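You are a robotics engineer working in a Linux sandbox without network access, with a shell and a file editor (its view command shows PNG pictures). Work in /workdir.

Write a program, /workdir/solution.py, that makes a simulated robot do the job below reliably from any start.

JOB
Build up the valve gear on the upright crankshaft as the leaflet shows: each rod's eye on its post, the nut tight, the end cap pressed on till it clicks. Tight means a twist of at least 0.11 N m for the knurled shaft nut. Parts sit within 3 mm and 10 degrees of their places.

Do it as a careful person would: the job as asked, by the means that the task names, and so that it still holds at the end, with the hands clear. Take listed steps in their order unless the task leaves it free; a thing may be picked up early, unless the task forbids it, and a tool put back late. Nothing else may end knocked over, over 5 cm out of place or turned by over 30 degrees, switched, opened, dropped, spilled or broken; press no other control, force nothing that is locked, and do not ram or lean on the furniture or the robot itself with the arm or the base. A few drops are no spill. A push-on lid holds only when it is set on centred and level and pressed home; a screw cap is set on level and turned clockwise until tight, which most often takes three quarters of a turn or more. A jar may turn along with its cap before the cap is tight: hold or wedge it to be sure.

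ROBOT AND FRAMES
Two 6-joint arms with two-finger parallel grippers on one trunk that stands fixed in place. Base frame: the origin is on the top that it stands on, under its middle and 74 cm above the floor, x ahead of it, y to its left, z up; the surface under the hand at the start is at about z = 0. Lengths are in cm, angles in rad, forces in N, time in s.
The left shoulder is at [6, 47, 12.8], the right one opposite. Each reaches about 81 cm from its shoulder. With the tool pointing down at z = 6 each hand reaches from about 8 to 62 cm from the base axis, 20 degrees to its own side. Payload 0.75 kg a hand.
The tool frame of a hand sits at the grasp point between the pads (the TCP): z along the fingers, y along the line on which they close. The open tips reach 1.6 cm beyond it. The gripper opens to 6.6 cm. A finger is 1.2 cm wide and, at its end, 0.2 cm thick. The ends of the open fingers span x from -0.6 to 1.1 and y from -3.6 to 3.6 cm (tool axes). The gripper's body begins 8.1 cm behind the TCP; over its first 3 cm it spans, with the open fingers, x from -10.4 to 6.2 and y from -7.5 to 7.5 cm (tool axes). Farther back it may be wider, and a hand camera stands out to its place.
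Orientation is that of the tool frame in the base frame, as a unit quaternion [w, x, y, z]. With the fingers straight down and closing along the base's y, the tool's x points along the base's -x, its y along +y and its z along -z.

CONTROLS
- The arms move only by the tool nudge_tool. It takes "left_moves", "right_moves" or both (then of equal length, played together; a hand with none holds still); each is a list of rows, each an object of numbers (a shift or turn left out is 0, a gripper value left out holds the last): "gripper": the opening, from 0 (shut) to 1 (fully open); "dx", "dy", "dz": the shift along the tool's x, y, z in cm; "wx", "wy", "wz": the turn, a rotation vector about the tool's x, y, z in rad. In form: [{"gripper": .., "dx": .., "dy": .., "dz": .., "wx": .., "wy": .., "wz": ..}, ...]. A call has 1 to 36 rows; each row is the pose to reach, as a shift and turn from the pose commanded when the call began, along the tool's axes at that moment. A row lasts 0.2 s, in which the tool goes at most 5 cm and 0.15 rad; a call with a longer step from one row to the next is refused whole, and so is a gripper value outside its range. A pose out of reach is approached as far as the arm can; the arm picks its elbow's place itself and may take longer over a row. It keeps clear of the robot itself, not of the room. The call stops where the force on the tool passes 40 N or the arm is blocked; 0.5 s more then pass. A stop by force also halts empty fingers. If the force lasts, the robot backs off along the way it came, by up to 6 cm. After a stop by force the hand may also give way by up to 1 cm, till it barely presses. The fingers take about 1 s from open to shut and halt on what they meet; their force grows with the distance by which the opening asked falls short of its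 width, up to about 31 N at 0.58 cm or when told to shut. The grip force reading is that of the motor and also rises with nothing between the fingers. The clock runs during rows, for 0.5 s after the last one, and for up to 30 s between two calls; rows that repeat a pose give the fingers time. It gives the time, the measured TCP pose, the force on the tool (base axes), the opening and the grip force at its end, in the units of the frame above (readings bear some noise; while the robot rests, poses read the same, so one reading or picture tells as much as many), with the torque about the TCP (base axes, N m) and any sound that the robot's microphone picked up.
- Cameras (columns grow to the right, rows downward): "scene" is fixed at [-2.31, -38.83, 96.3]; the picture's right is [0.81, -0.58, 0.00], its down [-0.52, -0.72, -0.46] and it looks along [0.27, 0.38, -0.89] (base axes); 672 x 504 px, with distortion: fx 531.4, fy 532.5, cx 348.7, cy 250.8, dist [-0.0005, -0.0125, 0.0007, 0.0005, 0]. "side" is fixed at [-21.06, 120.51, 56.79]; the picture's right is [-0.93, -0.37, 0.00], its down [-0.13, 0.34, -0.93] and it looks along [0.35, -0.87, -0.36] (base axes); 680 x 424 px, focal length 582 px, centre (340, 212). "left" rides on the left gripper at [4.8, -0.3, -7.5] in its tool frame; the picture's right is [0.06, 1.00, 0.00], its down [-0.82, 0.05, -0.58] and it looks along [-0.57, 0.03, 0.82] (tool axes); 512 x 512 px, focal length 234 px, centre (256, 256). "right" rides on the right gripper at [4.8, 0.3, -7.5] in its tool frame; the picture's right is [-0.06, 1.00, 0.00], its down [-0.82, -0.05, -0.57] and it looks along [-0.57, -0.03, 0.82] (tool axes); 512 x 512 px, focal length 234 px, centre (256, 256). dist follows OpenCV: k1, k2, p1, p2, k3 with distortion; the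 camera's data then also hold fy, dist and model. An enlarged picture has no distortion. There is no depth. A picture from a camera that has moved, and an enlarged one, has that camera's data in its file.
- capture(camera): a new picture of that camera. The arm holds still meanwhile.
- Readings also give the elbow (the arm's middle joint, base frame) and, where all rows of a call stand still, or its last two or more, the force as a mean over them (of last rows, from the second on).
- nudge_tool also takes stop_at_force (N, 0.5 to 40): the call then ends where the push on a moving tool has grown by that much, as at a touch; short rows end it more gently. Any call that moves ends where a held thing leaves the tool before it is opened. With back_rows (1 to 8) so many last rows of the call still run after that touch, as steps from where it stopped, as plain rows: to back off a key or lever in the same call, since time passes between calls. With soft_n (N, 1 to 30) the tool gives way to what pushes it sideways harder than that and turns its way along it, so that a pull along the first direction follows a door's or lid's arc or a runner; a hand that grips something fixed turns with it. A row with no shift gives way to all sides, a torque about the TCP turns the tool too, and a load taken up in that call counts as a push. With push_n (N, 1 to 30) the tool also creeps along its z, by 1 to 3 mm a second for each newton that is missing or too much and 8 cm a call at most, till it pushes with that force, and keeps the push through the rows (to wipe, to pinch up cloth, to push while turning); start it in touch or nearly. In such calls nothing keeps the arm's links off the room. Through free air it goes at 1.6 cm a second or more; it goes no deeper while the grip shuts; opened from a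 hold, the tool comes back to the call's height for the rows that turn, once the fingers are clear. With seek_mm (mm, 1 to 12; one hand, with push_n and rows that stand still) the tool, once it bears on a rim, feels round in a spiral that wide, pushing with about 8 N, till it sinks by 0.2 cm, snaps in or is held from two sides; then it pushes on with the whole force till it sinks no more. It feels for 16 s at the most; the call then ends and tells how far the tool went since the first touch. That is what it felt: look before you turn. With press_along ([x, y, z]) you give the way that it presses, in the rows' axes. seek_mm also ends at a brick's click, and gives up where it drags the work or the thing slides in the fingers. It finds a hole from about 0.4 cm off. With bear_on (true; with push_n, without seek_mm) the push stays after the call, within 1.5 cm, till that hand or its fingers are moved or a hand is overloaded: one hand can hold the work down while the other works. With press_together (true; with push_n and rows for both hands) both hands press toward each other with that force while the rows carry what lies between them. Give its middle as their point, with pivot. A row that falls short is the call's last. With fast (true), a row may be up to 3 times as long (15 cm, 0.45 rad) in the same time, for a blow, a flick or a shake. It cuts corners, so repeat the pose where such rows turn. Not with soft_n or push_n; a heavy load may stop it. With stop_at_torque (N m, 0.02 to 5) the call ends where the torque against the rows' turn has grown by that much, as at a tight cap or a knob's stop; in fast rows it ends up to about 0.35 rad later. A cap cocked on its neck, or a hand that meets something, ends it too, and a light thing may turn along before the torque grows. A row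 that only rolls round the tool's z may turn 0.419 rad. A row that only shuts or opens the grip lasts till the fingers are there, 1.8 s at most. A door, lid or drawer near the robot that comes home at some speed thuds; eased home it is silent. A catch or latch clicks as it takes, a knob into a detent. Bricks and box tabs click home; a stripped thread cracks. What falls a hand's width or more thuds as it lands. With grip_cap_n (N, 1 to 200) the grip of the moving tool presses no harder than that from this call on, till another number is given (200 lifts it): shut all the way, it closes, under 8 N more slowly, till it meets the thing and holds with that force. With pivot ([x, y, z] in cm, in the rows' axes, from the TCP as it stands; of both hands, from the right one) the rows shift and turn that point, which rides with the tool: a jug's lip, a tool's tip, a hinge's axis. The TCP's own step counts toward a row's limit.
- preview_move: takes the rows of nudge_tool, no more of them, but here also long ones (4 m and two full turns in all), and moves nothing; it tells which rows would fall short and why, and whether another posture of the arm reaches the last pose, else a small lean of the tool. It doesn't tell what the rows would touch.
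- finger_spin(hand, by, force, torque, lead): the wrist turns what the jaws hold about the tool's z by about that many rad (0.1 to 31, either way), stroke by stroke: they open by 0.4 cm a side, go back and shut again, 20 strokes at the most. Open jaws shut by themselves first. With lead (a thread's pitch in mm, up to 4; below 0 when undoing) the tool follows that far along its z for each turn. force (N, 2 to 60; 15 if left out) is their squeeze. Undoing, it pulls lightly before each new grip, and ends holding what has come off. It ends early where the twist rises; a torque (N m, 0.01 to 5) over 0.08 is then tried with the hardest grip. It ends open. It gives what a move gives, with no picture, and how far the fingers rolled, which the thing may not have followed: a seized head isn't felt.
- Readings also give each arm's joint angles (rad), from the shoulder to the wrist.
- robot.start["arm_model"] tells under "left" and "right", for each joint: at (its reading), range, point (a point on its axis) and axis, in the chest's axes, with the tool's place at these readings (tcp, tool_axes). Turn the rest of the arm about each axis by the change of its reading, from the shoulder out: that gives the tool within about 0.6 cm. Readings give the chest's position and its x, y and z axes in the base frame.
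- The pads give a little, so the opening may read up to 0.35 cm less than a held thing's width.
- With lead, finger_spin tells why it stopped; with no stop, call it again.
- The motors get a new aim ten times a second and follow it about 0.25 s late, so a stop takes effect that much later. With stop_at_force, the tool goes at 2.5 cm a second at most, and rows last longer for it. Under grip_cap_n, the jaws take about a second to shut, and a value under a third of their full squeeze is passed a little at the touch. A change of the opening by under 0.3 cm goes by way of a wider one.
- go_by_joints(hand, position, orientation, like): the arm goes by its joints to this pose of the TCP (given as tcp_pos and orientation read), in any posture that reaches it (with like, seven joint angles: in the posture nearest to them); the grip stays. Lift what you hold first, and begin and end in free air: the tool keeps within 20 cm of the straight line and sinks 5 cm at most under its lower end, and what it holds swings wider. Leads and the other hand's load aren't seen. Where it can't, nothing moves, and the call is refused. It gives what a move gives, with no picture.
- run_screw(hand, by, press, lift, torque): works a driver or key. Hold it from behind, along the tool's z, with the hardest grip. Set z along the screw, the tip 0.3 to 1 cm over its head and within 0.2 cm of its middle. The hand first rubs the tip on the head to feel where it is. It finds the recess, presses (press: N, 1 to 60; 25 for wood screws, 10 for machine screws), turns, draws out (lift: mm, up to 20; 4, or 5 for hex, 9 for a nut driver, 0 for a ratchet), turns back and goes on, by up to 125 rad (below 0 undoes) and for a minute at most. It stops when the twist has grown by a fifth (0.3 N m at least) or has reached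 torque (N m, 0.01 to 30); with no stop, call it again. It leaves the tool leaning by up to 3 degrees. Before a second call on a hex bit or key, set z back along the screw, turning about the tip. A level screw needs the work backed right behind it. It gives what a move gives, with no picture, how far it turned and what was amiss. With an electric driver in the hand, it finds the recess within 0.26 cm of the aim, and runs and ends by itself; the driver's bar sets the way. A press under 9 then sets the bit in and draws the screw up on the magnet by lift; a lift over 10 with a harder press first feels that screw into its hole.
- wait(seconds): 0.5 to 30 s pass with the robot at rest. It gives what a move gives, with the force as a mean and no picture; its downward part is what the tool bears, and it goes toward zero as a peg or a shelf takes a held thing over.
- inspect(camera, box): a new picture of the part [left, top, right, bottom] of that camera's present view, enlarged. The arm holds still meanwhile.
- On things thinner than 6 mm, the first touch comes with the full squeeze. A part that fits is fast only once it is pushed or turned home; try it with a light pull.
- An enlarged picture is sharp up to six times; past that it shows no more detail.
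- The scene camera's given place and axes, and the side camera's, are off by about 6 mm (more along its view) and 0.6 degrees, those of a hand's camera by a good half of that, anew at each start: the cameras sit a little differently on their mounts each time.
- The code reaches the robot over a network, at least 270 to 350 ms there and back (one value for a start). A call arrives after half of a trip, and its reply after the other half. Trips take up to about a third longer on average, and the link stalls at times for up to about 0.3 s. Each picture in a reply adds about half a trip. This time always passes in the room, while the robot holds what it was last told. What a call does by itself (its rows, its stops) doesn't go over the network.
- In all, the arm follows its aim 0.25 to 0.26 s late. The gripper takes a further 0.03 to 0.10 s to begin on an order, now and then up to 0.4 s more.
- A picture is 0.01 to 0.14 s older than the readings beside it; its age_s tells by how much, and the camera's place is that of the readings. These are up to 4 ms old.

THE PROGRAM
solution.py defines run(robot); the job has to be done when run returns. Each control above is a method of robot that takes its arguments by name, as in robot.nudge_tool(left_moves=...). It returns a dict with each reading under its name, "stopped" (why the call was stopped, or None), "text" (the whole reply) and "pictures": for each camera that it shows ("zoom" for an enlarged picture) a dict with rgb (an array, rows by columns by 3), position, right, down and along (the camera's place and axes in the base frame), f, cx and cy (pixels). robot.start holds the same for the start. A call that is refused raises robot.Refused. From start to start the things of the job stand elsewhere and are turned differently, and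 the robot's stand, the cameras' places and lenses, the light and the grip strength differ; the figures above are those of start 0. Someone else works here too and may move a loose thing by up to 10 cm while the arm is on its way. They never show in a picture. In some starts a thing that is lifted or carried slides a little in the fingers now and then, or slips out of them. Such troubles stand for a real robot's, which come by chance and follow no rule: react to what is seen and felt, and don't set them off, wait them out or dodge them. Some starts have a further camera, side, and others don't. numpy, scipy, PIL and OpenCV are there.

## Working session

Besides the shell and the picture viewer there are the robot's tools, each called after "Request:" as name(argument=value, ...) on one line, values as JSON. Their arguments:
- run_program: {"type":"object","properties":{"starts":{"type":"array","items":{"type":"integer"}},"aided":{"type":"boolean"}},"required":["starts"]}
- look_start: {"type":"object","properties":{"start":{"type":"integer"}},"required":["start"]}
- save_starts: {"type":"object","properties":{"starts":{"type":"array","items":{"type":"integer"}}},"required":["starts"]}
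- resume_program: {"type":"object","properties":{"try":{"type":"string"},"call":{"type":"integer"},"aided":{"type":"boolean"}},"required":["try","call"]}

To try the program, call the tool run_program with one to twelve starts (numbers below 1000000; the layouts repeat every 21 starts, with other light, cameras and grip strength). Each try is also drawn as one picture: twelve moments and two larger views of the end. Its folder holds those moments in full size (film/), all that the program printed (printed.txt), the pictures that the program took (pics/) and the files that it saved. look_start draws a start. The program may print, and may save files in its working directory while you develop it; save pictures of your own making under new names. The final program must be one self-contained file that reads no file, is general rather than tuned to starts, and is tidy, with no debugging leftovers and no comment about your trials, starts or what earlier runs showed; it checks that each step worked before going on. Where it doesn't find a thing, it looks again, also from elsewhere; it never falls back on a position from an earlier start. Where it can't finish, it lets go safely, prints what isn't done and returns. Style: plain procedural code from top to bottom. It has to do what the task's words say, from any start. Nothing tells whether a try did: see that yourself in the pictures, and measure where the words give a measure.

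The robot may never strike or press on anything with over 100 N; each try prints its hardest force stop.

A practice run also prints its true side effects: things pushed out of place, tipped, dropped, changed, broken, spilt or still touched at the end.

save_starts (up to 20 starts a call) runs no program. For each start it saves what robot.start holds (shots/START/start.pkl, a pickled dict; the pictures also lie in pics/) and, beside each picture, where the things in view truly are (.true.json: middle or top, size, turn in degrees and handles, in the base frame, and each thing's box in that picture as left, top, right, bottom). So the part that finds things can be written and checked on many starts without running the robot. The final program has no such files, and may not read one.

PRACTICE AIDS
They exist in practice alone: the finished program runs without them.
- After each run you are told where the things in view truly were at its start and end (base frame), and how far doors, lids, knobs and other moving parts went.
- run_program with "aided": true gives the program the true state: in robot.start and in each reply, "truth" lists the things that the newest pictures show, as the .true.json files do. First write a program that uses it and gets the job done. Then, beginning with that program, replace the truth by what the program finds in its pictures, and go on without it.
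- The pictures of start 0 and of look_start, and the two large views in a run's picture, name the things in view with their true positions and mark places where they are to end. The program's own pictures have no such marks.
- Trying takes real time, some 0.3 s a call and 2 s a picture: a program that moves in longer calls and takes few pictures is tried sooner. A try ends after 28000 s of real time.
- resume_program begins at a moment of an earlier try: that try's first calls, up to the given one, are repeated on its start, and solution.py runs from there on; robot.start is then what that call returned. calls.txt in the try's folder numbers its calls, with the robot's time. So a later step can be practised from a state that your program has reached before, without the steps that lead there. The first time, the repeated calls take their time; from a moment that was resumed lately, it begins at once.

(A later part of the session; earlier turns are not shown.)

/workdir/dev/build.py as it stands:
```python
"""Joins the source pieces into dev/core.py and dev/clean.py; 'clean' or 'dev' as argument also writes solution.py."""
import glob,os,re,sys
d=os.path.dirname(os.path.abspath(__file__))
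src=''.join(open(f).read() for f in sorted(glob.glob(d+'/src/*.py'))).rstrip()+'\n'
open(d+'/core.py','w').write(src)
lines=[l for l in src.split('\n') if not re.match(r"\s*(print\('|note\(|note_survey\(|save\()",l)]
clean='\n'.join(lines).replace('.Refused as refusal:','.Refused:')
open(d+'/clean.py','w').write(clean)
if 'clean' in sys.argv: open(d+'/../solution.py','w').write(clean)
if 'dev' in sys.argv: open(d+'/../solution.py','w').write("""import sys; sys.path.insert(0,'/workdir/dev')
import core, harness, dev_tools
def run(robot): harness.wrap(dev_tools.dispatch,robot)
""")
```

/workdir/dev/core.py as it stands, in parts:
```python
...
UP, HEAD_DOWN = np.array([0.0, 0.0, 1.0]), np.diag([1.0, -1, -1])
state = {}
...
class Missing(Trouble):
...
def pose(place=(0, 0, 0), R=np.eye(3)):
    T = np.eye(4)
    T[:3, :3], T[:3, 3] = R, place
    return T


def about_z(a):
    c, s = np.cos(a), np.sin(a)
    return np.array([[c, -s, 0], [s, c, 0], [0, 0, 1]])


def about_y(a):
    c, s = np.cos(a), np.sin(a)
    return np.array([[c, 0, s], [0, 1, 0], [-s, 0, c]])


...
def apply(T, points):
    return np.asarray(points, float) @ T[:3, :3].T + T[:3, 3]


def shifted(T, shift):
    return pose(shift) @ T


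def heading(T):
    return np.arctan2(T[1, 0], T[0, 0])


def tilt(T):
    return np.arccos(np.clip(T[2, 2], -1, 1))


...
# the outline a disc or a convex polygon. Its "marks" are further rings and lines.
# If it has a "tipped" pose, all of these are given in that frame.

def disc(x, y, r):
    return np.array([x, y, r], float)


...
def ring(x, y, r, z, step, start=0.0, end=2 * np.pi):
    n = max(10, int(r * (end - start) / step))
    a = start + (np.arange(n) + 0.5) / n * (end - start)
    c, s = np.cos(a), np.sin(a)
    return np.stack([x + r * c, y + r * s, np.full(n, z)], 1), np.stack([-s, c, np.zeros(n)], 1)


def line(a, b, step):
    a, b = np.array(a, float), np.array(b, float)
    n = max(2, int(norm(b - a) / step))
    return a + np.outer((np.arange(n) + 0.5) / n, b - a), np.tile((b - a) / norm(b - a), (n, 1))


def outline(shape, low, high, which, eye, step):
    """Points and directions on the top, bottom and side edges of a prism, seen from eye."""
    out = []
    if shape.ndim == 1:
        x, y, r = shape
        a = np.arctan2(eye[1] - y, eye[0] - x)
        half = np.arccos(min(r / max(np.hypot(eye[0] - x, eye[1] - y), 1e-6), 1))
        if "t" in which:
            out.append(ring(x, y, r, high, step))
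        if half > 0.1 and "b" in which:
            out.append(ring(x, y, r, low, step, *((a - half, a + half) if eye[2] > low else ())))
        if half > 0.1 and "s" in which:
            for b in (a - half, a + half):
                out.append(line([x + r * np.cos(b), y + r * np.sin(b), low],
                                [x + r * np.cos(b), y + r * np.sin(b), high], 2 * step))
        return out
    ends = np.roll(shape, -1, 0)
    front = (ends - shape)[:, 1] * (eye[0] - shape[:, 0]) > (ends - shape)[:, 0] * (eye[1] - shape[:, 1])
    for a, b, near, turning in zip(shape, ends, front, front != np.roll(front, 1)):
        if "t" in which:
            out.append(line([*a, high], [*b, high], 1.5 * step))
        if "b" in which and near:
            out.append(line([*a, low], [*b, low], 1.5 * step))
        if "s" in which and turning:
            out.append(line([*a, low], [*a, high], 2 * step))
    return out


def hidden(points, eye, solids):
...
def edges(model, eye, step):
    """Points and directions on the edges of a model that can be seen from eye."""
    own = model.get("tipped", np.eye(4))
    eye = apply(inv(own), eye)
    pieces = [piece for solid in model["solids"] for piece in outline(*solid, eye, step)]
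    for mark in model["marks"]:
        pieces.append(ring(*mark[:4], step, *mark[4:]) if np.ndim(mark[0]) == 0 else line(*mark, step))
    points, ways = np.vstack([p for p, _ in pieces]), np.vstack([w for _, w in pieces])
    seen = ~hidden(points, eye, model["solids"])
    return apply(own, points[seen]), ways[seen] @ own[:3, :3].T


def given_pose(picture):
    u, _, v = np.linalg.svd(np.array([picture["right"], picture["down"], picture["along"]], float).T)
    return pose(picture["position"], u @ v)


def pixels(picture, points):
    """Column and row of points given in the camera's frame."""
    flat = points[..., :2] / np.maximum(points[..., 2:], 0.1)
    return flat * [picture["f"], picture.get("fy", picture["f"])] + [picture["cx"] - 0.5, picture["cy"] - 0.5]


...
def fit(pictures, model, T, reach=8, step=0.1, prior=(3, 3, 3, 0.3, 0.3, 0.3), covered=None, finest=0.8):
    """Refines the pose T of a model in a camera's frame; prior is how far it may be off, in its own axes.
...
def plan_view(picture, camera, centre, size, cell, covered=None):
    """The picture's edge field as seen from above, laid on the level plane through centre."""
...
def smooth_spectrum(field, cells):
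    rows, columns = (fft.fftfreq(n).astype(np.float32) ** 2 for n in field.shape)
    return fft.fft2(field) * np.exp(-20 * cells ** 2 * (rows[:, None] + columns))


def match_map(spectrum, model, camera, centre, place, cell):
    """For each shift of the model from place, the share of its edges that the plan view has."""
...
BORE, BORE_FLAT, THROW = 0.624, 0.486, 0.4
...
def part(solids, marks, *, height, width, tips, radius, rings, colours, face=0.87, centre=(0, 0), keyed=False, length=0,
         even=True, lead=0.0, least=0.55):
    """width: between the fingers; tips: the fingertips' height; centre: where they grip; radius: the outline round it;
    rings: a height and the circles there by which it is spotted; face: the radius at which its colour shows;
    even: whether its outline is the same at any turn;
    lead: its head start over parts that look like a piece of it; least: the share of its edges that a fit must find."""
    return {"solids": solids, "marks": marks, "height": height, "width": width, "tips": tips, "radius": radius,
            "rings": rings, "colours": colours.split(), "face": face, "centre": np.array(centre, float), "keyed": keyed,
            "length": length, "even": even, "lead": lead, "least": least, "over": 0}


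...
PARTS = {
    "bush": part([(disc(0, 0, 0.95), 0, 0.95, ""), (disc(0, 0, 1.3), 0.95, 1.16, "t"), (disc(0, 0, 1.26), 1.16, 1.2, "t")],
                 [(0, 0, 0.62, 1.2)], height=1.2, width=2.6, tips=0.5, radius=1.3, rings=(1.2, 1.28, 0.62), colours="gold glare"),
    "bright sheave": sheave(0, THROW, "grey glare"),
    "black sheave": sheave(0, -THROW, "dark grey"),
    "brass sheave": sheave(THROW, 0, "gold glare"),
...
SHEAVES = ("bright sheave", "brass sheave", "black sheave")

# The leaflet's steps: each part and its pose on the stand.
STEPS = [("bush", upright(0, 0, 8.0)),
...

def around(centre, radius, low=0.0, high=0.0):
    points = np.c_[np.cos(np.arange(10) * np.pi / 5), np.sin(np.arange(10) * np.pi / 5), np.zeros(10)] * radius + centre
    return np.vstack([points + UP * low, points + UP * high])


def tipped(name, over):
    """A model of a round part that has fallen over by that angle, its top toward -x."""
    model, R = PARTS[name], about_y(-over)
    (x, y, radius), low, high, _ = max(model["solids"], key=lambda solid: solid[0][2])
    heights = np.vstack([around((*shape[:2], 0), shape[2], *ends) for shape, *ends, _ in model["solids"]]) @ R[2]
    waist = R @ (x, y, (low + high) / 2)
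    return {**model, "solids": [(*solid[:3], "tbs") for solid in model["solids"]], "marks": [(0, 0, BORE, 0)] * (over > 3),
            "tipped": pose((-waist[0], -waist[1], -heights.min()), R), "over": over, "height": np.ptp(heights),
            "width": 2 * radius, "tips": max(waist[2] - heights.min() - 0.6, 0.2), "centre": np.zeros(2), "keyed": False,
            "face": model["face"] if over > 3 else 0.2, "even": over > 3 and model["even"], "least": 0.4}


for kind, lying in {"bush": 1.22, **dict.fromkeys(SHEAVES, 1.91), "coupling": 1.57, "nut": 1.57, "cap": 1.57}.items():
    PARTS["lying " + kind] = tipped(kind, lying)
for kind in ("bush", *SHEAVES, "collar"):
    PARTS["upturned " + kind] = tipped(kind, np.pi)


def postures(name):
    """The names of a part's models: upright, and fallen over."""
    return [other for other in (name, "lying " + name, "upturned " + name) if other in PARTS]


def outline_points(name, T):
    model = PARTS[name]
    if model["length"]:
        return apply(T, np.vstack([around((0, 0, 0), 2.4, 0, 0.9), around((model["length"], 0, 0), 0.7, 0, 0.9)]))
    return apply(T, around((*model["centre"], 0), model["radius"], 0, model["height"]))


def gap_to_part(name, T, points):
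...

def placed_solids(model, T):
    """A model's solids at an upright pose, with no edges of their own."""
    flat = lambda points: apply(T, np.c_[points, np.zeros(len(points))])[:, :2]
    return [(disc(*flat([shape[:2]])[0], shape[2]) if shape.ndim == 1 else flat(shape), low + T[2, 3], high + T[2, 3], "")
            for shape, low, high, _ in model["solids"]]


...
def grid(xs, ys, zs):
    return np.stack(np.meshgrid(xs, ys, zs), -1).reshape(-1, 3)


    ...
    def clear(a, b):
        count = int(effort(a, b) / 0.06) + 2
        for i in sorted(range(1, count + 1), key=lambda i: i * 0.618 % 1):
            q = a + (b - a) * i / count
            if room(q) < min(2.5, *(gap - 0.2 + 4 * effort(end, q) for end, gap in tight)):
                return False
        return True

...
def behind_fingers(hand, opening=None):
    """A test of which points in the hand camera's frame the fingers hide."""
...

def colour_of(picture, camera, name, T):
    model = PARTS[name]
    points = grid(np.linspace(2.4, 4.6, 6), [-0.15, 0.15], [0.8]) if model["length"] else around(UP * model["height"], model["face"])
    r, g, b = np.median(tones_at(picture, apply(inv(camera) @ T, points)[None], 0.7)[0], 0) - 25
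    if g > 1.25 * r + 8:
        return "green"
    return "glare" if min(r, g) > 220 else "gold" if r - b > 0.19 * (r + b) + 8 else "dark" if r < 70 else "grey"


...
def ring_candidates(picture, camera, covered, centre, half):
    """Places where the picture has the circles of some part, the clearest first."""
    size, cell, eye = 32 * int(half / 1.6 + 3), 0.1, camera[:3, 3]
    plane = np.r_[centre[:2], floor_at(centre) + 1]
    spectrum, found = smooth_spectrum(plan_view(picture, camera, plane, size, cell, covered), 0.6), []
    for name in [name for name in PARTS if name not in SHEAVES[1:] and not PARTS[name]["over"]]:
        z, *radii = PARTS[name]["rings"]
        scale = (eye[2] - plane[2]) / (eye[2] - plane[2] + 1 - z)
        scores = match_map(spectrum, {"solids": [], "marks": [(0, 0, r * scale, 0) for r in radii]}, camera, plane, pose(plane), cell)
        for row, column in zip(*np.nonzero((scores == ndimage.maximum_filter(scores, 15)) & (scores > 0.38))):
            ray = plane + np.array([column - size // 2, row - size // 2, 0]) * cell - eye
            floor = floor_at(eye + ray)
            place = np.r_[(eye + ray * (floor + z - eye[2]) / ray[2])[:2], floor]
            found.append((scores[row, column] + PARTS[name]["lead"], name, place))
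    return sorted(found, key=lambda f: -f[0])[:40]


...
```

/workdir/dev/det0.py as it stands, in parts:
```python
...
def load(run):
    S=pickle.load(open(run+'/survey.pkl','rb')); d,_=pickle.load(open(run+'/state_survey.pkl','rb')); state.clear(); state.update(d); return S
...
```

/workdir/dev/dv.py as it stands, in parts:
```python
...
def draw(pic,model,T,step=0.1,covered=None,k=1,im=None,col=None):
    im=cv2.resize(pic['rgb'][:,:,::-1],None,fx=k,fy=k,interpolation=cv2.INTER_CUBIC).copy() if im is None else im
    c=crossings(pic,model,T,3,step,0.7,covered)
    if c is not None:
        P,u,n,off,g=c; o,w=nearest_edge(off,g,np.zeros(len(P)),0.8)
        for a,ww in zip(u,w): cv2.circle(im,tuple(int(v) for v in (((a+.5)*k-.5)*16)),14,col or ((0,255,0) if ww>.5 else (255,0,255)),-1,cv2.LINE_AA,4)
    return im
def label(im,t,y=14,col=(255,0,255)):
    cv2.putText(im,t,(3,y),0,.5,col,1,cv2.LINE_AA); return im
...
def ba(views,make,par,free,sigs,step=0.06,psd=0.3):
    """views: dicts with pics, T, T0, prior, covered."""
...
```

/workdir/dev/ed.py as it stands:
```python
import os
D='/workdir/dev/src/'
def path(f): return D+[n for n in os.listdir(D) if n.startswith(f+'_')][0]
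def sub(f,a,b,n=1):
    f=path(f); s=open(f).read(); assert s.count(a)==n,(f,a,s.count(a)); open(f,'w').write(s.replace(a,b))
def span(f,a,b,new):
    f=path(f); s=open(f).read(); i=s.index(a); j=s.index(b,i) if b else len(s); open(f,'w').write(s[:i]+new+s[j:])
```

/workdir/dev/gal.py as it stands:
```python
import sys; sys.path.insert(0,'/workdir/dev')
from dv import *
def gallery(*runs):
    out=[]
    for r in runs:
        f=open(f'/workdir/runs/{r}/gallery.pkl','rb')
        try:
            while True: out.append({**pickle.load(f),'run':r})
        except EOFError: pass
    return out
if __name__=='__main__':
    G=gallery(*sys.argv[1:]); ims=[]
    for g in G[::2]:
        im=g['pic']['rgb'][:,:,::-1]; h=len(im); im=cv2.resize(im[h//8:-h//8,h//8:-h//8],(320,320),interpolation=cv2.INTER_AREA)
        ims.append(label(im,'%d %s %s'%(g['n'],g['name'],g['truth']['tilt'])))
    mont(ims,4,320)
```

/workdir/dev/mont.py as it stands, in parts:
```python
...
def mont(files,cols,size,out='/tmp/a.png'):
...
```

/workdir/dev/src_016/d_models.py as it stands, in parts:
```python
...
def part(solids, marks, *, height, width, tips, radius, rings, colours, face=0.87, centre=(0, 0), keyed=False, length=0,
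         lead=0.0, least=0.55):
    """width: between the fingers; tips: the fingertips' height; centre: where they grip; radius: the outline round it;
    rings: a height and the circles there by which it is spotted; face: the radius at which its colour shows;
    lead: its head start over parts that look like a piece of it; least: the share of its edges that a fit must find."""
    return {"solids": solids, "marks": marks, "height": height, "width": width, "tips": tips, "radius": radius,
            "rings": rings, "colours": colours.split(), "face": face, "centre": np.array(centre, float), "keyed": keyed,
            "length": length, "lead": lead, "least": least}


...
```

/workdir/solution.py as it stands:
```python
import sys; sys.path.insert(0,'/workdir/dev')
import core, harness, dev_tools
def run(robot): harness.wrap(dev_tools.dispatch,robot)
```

View /tmp/a.png

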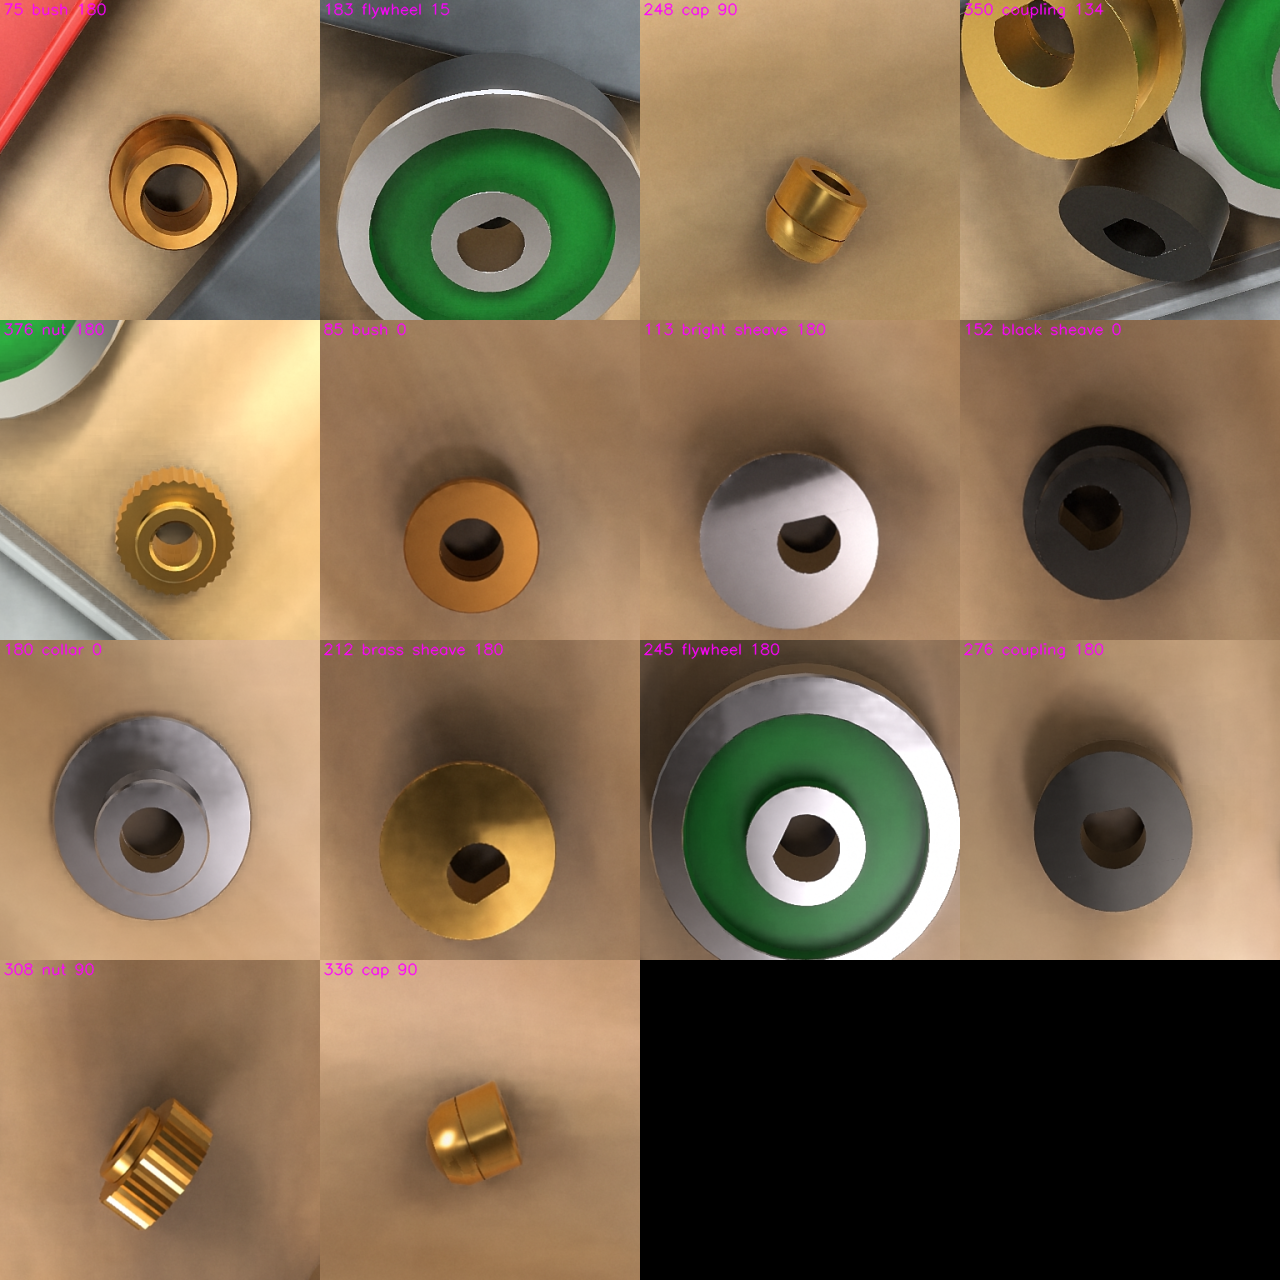

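```bash
cd /workdir; python3 - <<'E'
import sys; sys.path.insert(0,'dev')
from ed import *
# edges: any eye, ball
sub('c','''# If it has a "tipped" pose, all of these are given in that frame.
''','''# A "ball" (height, radius) on its axis adds that ball's outline.
''')
sub('c','''        if half > 0.1 and "b" in which:
''','''        if (half > 0.1 or eye[2] < low) and "b" in which:
''')
span('c','''    own = model.get("tipped", np.eye(4))''','''def given_pose''','''    pieces = [piece for solid in model["solids"] for piece in outline(*solid, eye, step)]
    for mark in model["marks"]:
        pieces.append(ring(*mark[:4], step, *mark[4:]) if np.ndim(mark[0]) == 0 else line(*mark, step))
    if "ball" in model:
        (z, r), sight = model["ball"], eye - UP * model["ball"][0]
        R = about_z(np.arctan2(sight[1], sight[0])) @ about_y(np.arccos(sight[2] / norm(sight)))
        points, ways = ring(0, 0, r, 0, step)
        pieces.append((points @ R.T + UP * z, ways @ R.T))
    points, ways = np.vstack([p for p, _ in pieces]), np.vstack([w for _, w in pieces])
    seen = ~hidden(points, eye, model["solids"])
    return points[seen], ways[seen]


''')
sub('d','''"lead": lead, "least": least, "over": 0}''','''"lead": lead, "least": least}''')
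sub('d','''# The leaflet's steps: each part''','''
def turned_shape(name, discs, rings=()):
    """A round part with all the edges it may show in any posture: discs (radius, bottom, top) and rings on both faces."""
    x, y = PARTS[name]["centre"]
    return {"solids": [(disc(x, y, r), low, high, "tbs") for r, low, high in discs],
            "marks": [(x, y, r, z) for r in rings for z in (0, PARTS[name]["height"])]}


TUMBLED = {"bush": turned_shape("bush", [(0.95, 0, 0.95), (1.3, 0.95, 1.2)], [0.62]),
           **{name: turned_shape(name, [(1.75, 0, 0.2), (1.4, 0.2, 1.2)]) for name in SHEAVES},
           "collar": turned_shape("collar", [(1.975, 0, 0.2), (1.11, 0.2, 1.1)], [BORE]),
           "flywheel": turned_shape("flywheel", [(2.83, 0, 1.4)], [BORE, 1.107, 2.255]),
           "coupling": turned_shape("coupling", [(1.5, 0, 1.0)], [BORE]),
           "nut": turned_shape("nut", [(0.68, 0, 0.3), (1.122, 0.3, 1.2)], [0.43]),
           "cap": {"solids": [(disc(0, 0, 0.81), 0, 0.7, "tbs"), (disc(0, 0, 0.7), 0.7, 1.15, "")],
                   "marks": [(0, 0, 0.4, 0)], "ball": (0.82, 0.78)}}

# The leaflet's steps: each part''')
span('d','def around(','def placed_solids','''def around(centre, radius, low=0.0, high=0.0):
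    points = ring(0, 0, radius, 0, 0.8)[0] + centre
    return np.vstack([points + UP * low, points + UP * high])


def outline_points(name, T):
    model = PARTS[name]
    if model["length"]:
        shank = grid(np.arange(2.6, model["length"], 0.8), [-0.5, 0.5], [0.8])
        return apply(T, np.vstack([around((0, 0, 0), 2.4, 0, 0.9), shank, around((model["length"], 0, 0), 0.7, 0, 0.9)]))
    return apply(T, around((*model["centre"], 0), model["radius"], 0, model["height"]))


def middle(name, T):
    return apply(T, (*PARTS[name]["centre"], PARTS[name]["height"] / 2))


def gap_to_part(name, T, points):
    """How far points on the table (x, y) lie outside a part's outline."""
    model = PARTS[name]
    if not model["length"]:
        return norm(points - middle(name, T)[:2], axis=1) - model["radius"]
    x, y = ((points - T[:2, 3]) @ about_z(heading(T))[:2, :2]).T
    return np.minimum(np.hypot(x, y) - 2.5, np.hypot(x - np.clip(x, 0, model["length"]), y) - 0.7)


def lowest_point(name, T):
    if PARTS[name]["length"]:
        return outline_points(name, T)[:, 2].min()
    solids = TUMBLED[name]["solids"] + PARTS[name]["solids"]
    return min(apply(T, (*shape[:2], z))[2] - shape[2] * np.sin(tilt(T))
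               for shape, *ends, _ in solids for z in ends)


''')
sub('g',''' and not PARTS[name]["over"]]''',''']''')
sub('g','''def colour_of(''','''def tumbled_at(name, place, yaw, over):
    """The pose of a part that lies on place, tipped over by that angle with its top toward yaw."""
    T = pose(place, about_z(yaw) @ about_y(over)) @ pose(-middle(name, np.eye(4)))
    return shifted(T, UP * (place[2] - lowest_point(name, T)))


def posture_maps(picture, camera, covered, name, place, size, cell):
    """For each way in which a part may be tipped, the best match at each shift from place, and the pose that gives it."""
    plane = place + UP * 0.8
    spectrum = smooth_spectrum(plan_view(picture, camera, plane, size, cell, covered), max(0.7, 0.07 / cell))
    for over in (0, 0.35, 0.8, 1.22, 1.57, 1.91, 2.35, 2.8, np.pi):
        poses = [tumbled_at(name, place, yaw, over) for yaw in np.radians(np.arange(0, 360, 15 if 0 < over < 3 else 360))]
        scores = np.array([match_map(spectrum, TUMBLED[name], camera, plane, T, cell) for T in poses])
        yield scores.max(0), np.array(poses)[scores.argmax(0)]


def posture_of(picture, camera, covered, name, place, span):
    """Searches round a place on the table for a part in any posture; returns its pose and the share of its edges seen.
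    Of the postures that fit, the one that explains the most edges is taken."""
    model, size = TUMBLED[name], 128
    cell = 2.1 * (span + PARTS[name]["radius"] + 0.4) / size
    ticks, found = (np.arange(size) - size // 2) * cell, []
    near, scale = np.hypot(*np.meshgrid(ticks, ticks)) <= span, picture["f"] / norm(camera[:3, 3] - place)
    for scores, poses in posture_maps(picture, camera, covered, name, place, size, cell):
        row, column = np.unravel_index((scores * near).argmax(), scores.shape)
        T = inv(camera) @ shifted(poses[row, column], (ticks[column], ticks[row], 0))
        T = camera @ fit([picture], model, T, np.clip(0.15 * scale, 4, 14), 0.08, (0.3, 0.3, 0.3, 0.15, 0.15, 0.01), covered)[0]
        centre = middle(name, T)
        share = match_map(smooth_spectrum(plan_view(picture, camera, centre, 160, 0.05, covered), 0.5), model, camera, centre, T, 0.05)[80, 80]
        found.append(((share - 0.25) * len(edges(model, apply(inv(T), camera[:3, 3]), 0.1)[0]), T, share))
    POSTURES[:] = found
    return max(found, key=lambda f: f[0])[1:]
POSTURES=[]


def colour_of(''')
E
python3 dev/build.py
cat > /tmp/t.py <<'E'
import sys; sys.path.insert(0,'/workdir/dev')
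from gal import *
import core
G=gallery('019_start104','019_start109'); ims=[]; rng=np.random.default_rng(0)
for g in G:
    t=g['truth']; d,_=pickle.load(open(f"/workdir/runs/{g['run']}/state_step0.pkl",'rb')); state.clear(); state.update(d); state[g['hand']]['width']=6.6
    cov=behind_fingers(g['hand']); t0=time.time(); place=np.r_[t['centre'][:2]+rng.uniform(-.7,.7,2),0.2]
    T,share=posture_of(g['pic'],g['cam'],cov,g['name'],place,2.0)
    print(g['n'],g['name'],t['tilt'],'got %.0f share %.2f'%(np.degrees(tilt(T)),share),(middle(g['name'],T)-t['centre']).round(2),'%.1fs'%(time.time()-t0),' '.join('%d:%d'%(np.degrees(tilt(f[1])),f[0]) for f in core.POSTURES))
    im=draw(g['pic'],TUMBLED[g['name']],inv(g['cam'])@T,0.08,cov); h=len(im)
    ims.append(label(cv2.resize(im[h//8:-h//8,h//8:-h//8],(256,256),interpolation=cv2.INTER_AREA),'%d %s %s'%(g['n'],g['name'],t['tilt'])))
mont(ims,6,256)
E
python3 /tmp/t.py
```

```text
75 bush 180 got 179 share 0.85 [ 0.31 -0.11  0.02] 1.1s 0:82 17:64 41:63 68:67 94:14 107:36 136:50 161:100 178:153
77 bush 180 got 179 share 0.83 [ 0.32 -0.13  0.  ] 0.9s 5:84 21:65 48:46 69:65 93:12 107:34 146:53 178:147 178:149
183 flywheel 15 got 164 share 0.88 [ 0.12 -0.19 -0.07] 0.8s 6:136 15:322 37:74 69:34 90:-6 109:34 142:74 164:324 174:136
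186 flywheel 15 got 164 share 0.85 [ 0.32 -0.09 -0.02] 0.8s 15:299 15:298 41:62 68:40 92:-49 108:38 138:61 164:302 164:303
248 cap 90 got 106 share 0.52 [0.17 0.07 0.37] 0.6s 14:35 17:33 46:27 66:33 80:31 106:36 129:33 164:17 173:19
250 cap 90 got 12 share 0.66 [ 0.15 -0.05  0.65] 0.8s 11:50 18:50 36:37 63:28 93:22 109:31 137:20 161:25 170:25
350 coupling 134 got 135 share 0.68 [ 0.32 -0.14  0.01] 0.8s 15:27 19:33 45:80 64:2 86:19 111:41 134:80 163:36 164:31
353 coupling 134 got 135 share 0.73 [ 0.32 -0.16 -0.01] 1.0s 14:40 13:48 45:90 72:23 86:26 108:24 134:90 166:46 167:36
376 nut 180 got 178 share 0.80 [ 0.38 -0.11  0.01] 1.1s 0:70 18:54 40:49 69:60 88:1 109:3 135:69 164:93 178:113
378 nut 180 got 178 share 0.78 [ 0.34 -0.11 -0.  ] 0.6s 0:67 18:53 47:44 66:40 88:35 101:93 137:64 178:108 178:108
85 bush 0 got 2 share 0.94 [-0.42 -0.27 -0.22] 0.9s 1:108 1:108 39:97 67:31 98:21 119:30 139:71 165:73 177:65
88 bush 0 got 5 share 0.95 [-0.42 -0.24 -0.15] 0.9s 3:109 4:109 35:102 65:34 96:23 118:29 136:55 155:67 178:70
113 bright sheave 180 got 179 share 0.87 [-0.39 -0.17 -0.18] 0.8s 1:75 9:65 39:62 63:17 92:-46 113:28 137:68 168:66 178:100
116 bright sheave 180 got 178 share 0.85 [-0.37 -0.23 -0.09] 1.0s 3:83 18:69 42:43 61:21 85:-19 113:30 139:69 172:68 178:96
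152 black sheave 0 got 1 share 0.81 [-0.31 -0.01 -0.17] 1.2s 0:149 19:119 46:48 65:31 90:-7 108:22 147:81 168:86 173:92
155 black sheave 0 got 0 share 0.85 [-0.25 -0.14 -0.22] 0.7s 0:160 26:97 42:60 68:34 89:-11 116:33 139:68 159:66 159:57
180 collar 0 got 1 share 0.77 [ 0.01 -0.14 -0.13] 0.8s 0:164 23:104 42:34 69:-6 90:-17 113:18 151:112 174:123 178:121
183 collar 0 got 1 share 0.80 [-0.01 -0.27 -0.16] 0.8s 0:171 11:101 44:37 72:-14 94:-23 110:24 141:111 176:122 176:119
212 brass sheave 180 got 180 share 0.87 [-0.29 -0.18 -0.3 ] 0.6s 1:13 25:67 38:63 65:7 90:11 109:13 141:81 179:100 179:100
215 brass sheave 180 got 179 share 0.89 [-0.26 -0.15 -0.35] 0.7s 2:29 31:93 43:46 67:22 89:-56 106:15 143:67 171:68 178:103
245 flywheel 180 got 179 share 0.93 [-0.16 -0.1   0.09] 1.2s 0:329 18:123 46:32 69:-2 90:-61 110:-1 134:39 161:127 179:334
248 flywheel 180 got 180 share 0.91 [-0.16 -0.16 -0.03] 1.2s 0:323 17:140 42:56 71:0 90:-111 107:2 137:64 161:142 179:326
276 coupling 180 got 180 share 0.81 [ 0.07 -0.2   0.04] 0.9s 0:100 13:72 37:65 62:27 88:16 111:10 157:74 167:77 179:103
279 coupling 180 got 180 share 0.79 [ 0.14 -0.15  0.07] 0.7s 0:96 17:71 41:42 66:31 97:31 113:30 138:44 162:70 179:99
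308 nut 90 got 85 share 0.49 [-0.19  0.18  0.02] 0.7s 8:9 25:8 50:15 72:11 85:46 104:8 131:21 161:15 173:17
310 nut 90 got 89 share 0.51 [-0.05 -0.16 -0.08] 0.6s 4:28 19:25 53:15 69:19 89:40 104:13 136:32 160:30 169:30
336 cap 90 got 10 share 0.67 [-0.58 -0.21  0.5 ] 0.5s 9:50 14:41 40:33 64:26 92:28 105:33 132:27 158:28 172:22
338 cap 90 got 87 share 0.60 [-0.52 -0.09  0.48] 0.7s 10:42 18:44 33:34 80:16 87:47 106:26 128:29 159:22 172:16
```

View /tmp/a.png

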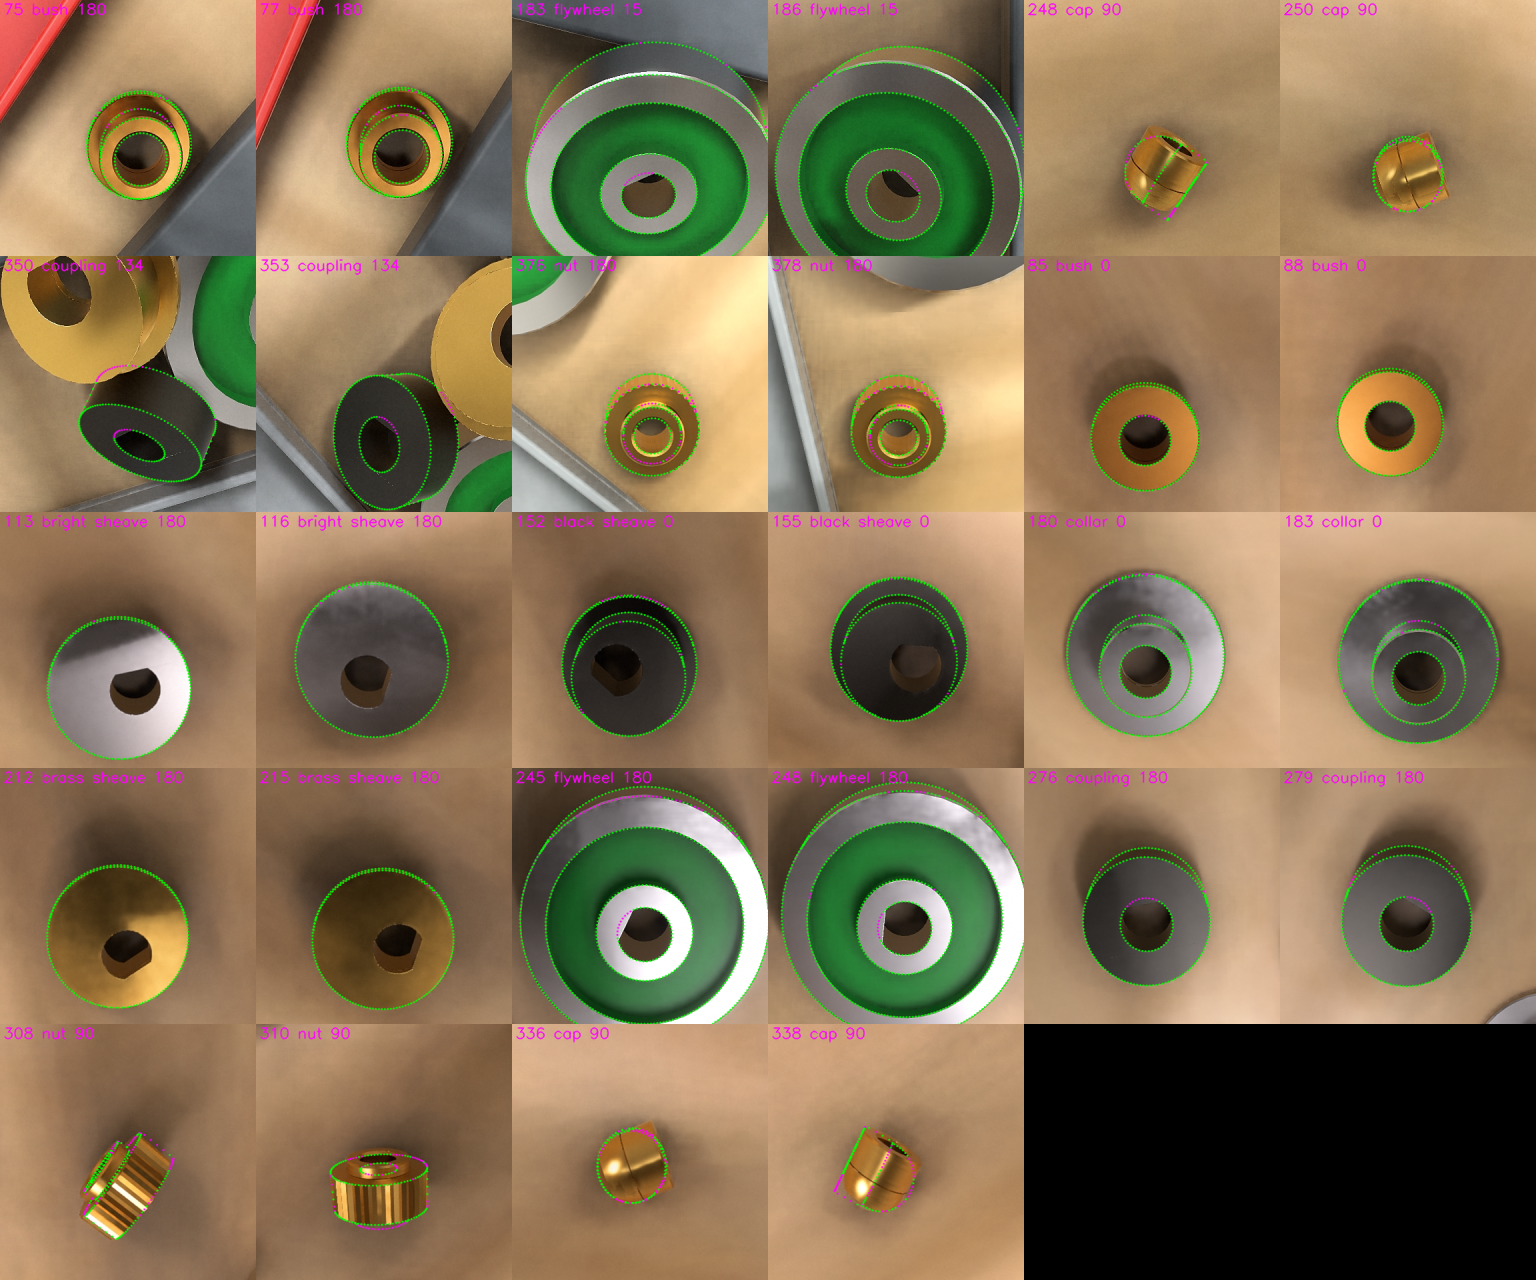

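```bash
cd /workdir; cat > /tmp/t2.py <<'E'
import sys; sys.path.insert(0,'/workdir/dev')
from gal import *
G=[g for g in gallery('019_start104','019_start109') if g['name'] in('cap','nut')]; ims=[]
for g in G:
    u=pixels(g['pic'],apply(inv(g['cam']),g['truth']['centre'])).astype(int); k=g['pic']['f']/norm(g['cam'][:3,3]-g['truth']['centre']); h=int(1.8*k)
    print(g['n'],k,g['pic']['rgb'].shape)
    ims.append(label(cv2.resize(g['pic']['rgb'][u[1]-h:u[1]+h,u[0]-h:u[0]+h,::-1],(384,384),interpolation=cv2.INTER_CUBIC),str(g['n'])))
mont(ims,4,384)
E
python3 /tmp/t2.py
```

```text
248 60.320711301111864 (512, 512, 3)
250 60.475017811363074 (512, 512, 3)
376 60.01646124101877 (512, 512, 3)
378 60.75296569961879 (512, 512, 3)
308 61.63567870654988 (512, 512, 3)
310 61.00320252172389 (512, 512, 3)
336 57.85410093404913 (512, 512, 3)
338 57.58485316807629 (512, 512, 3)
```

View /tmp/a.png

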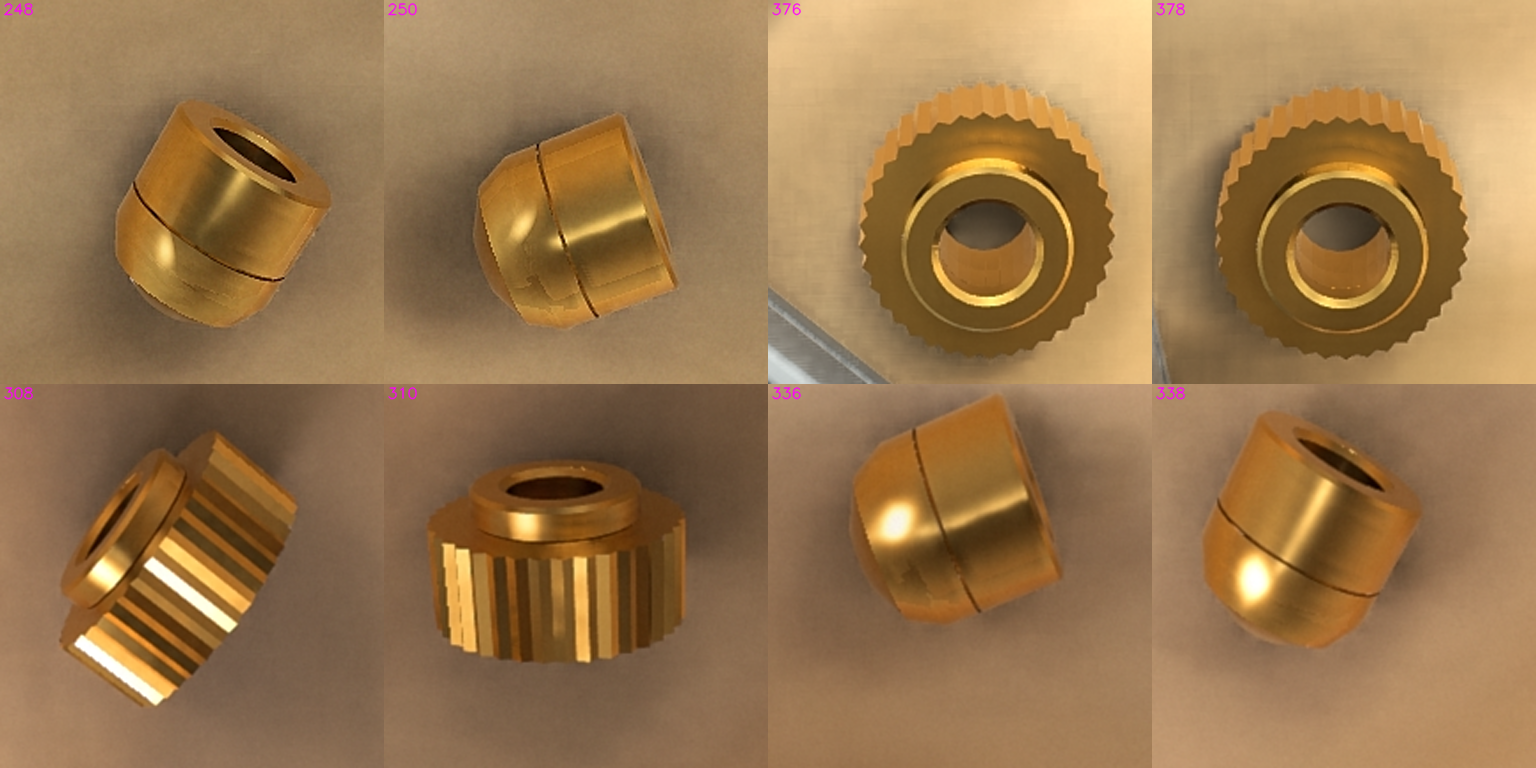

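```bash
cd /workdir; python3 - <<'E'
import sys; sys.path.insert(0,'dev')
from ed import *
sub('c','''# A "ball" (height, radius) on its axis adds that ball's outline.
''','')
span('c','''    if "ball" in model:''','''    points, ways = np.vstack([p for p, _ in pieces])''','')
span('d','''           "nut": turned_shape(''','''

# The leaflet's steps''','''           "nut": turned_shape("nut", [(0.77, 0, 0.3), (1.122, 0.3, 1.2)], [0.43]),
           "cap": turned_shape("cap", [(0.81, 0, 0.9), (0.63, 0.9, 1.4)])}
TUMBLED["cap"]["marks"].append((0, 0, 0.42, 0))''')
E
python3 dev/build.py
cat > /tmp/t3.py <<'E'
import sys; sys.path.insert(0,'/workdir/dev')
from gal import *
import core
G=gallery('019_start104','019_start109'); ims=[]
mk={'cap':(lambda p:{'solids':[(disc(0,0,0.81),0,p['h'],'tbs'),(disc(0,0,p['r']),p['h'],p['h2'],'t')],'marks':[(0,0,p['b'],0)]},dict(h=0.9,r=0.63,h2=1.4,b=0.42)),
    'nut':(lambda p:{'solids':[(disc(0,0,p['r']),0,p['h'],'tbs'),(disc(0,0,1.122),p['h'],1.2,'tbs')],'marks':[(0,0,p['b'],0)]},dict(h=0.3,r=0.77,b=0.43))}
for name in mk:
    V=[]
    for g in G:
        if g['name']!=name: continue
        t=g['truth']; d,_=pickle.load(open(f"/workdir/runs/{g['run']}/state_step0.pkl",'rb')); state.clear(); state.update(d); state[g['hand']]['width']=6.6
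        cov=behind_fingers(g['hand']); T,share=posture_of(g['pic'],g['cam'],cov,name,np.r_[t['centre'][:2],0.0],1.0)
        print(g['n'],g['name'],t['tilt'],'got %.0f share %.2f'%(np.degrees(tilt(T)),share),(middle(g['name'],T)-t['centre']).round(2),' '.join('%d:%d'%(np.degrees(tilt(f[1])),f[0]) for f in core.POSTURES))
        T=max((f for f in core.POSTURES if abs(np.degrees(tilt(f[1]))-t['tilt'])<12),key=lambda f:f[0])[1]
        V.append(dict(pics=[g['pic']],T=inv(g['cam'])@T,T0=inv(g['cam'])@T,prior=(0.3,0.3,0.3,0.1,0.1,0.01),g=g))
    par=ba(V,mk[name][0],mk[name][1],list(mk[name][1]),[3,3,2,2,1.5,1,1,.8,.8])
    for v in V:
        g=v['g']; im=draw(g['pic'],mk[name][0](par),v['T'],0.05); u=pixels(g['pic'],v['T'][:3,3]).astype(int)
        ims.append(cv2.resize(im[u[1]-110:u[1]+110,u[0]-110:u[0]+110],(330,330))); print(np.degrees(tilt(g['cam']@v['T'])),middle(name,g['cam']@v['T'])-g['truth']['centre'])
mont(ims,4,330)
E
python3 /tmp/t3.py
```

```text
248 cap 90 got 131 share 0.55 [ 0.39  0.03 -0.05] 7:26 22:28 51:20 75:8 87:34 107:30 130:37 157:23 170:15
250 cap 90 got 71 share 0.52 [ 0.48  0.07 -0.36] 7:22 25:35 47:20 70:40 85:-17 107:26 134:24 160:23 168:22
336 cap 90 got 63 share 0.50 [-0.51 -0.07  0.29] 8:25 20:31 43:26 63:32 78:0 108:24 135:28 165:23 176:21
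338 cap 90 got 87 share 0.54 [-0.54 -0.04  0.57] 10:26 23:26 54:25 65:22 87:39 114:25 131:32 159:24 173:17
score 0.675 h=0.818(0.005) r=0.628(0.011) h2=1.442(0.007) b=0.422(0.012)
87.70855291300329 [ 0.499  0.019 -0.393]
87.31761773526704 [ 0.435  0.083 -0.266]
81.9440229245867 [-0.387 -0.229 -0.179]
87.20705198019924 [-0.579 -0.004  0.761]
376 nut 180 got 180 share 0.77 [ 0.41 -0.15 -0.12] 0:70 19:54 41:56 64:46 93:16 113:63 133:62 163:98 179:111
378 nut 180 got 179 share 0.76 [ 0.39 -0.12 -0.14] 0:67 25:58 41:52 65:31 87:15 113:51 134:51 179:109 179:108
308 nut 90 got 90 share 0.55 [-0.29  0.09 -0.12] 8:3 26:6 49:16 77:17 89:60 109:16 128:19 158:17 178:22
310 nut 90 got 161 share 0.43 [ 0.14 -0.32 -0.67] 5:27 21:24 53:18 68:14 87:9 114:6 134:22 160:37 170:36
score 0.723 h=0.304(0.003) r=0.725(0.002) b=0.496(0.003)
179.5465189149559 [ 0.388 -0.119  0.002]
179.62989064735243 [ 0.35  -0.113 -0.021]
89.5926859373352 [-0.283  0.104 -0.102]
87.81226921286556 [ 0.078 -0.727 -0.075]
```

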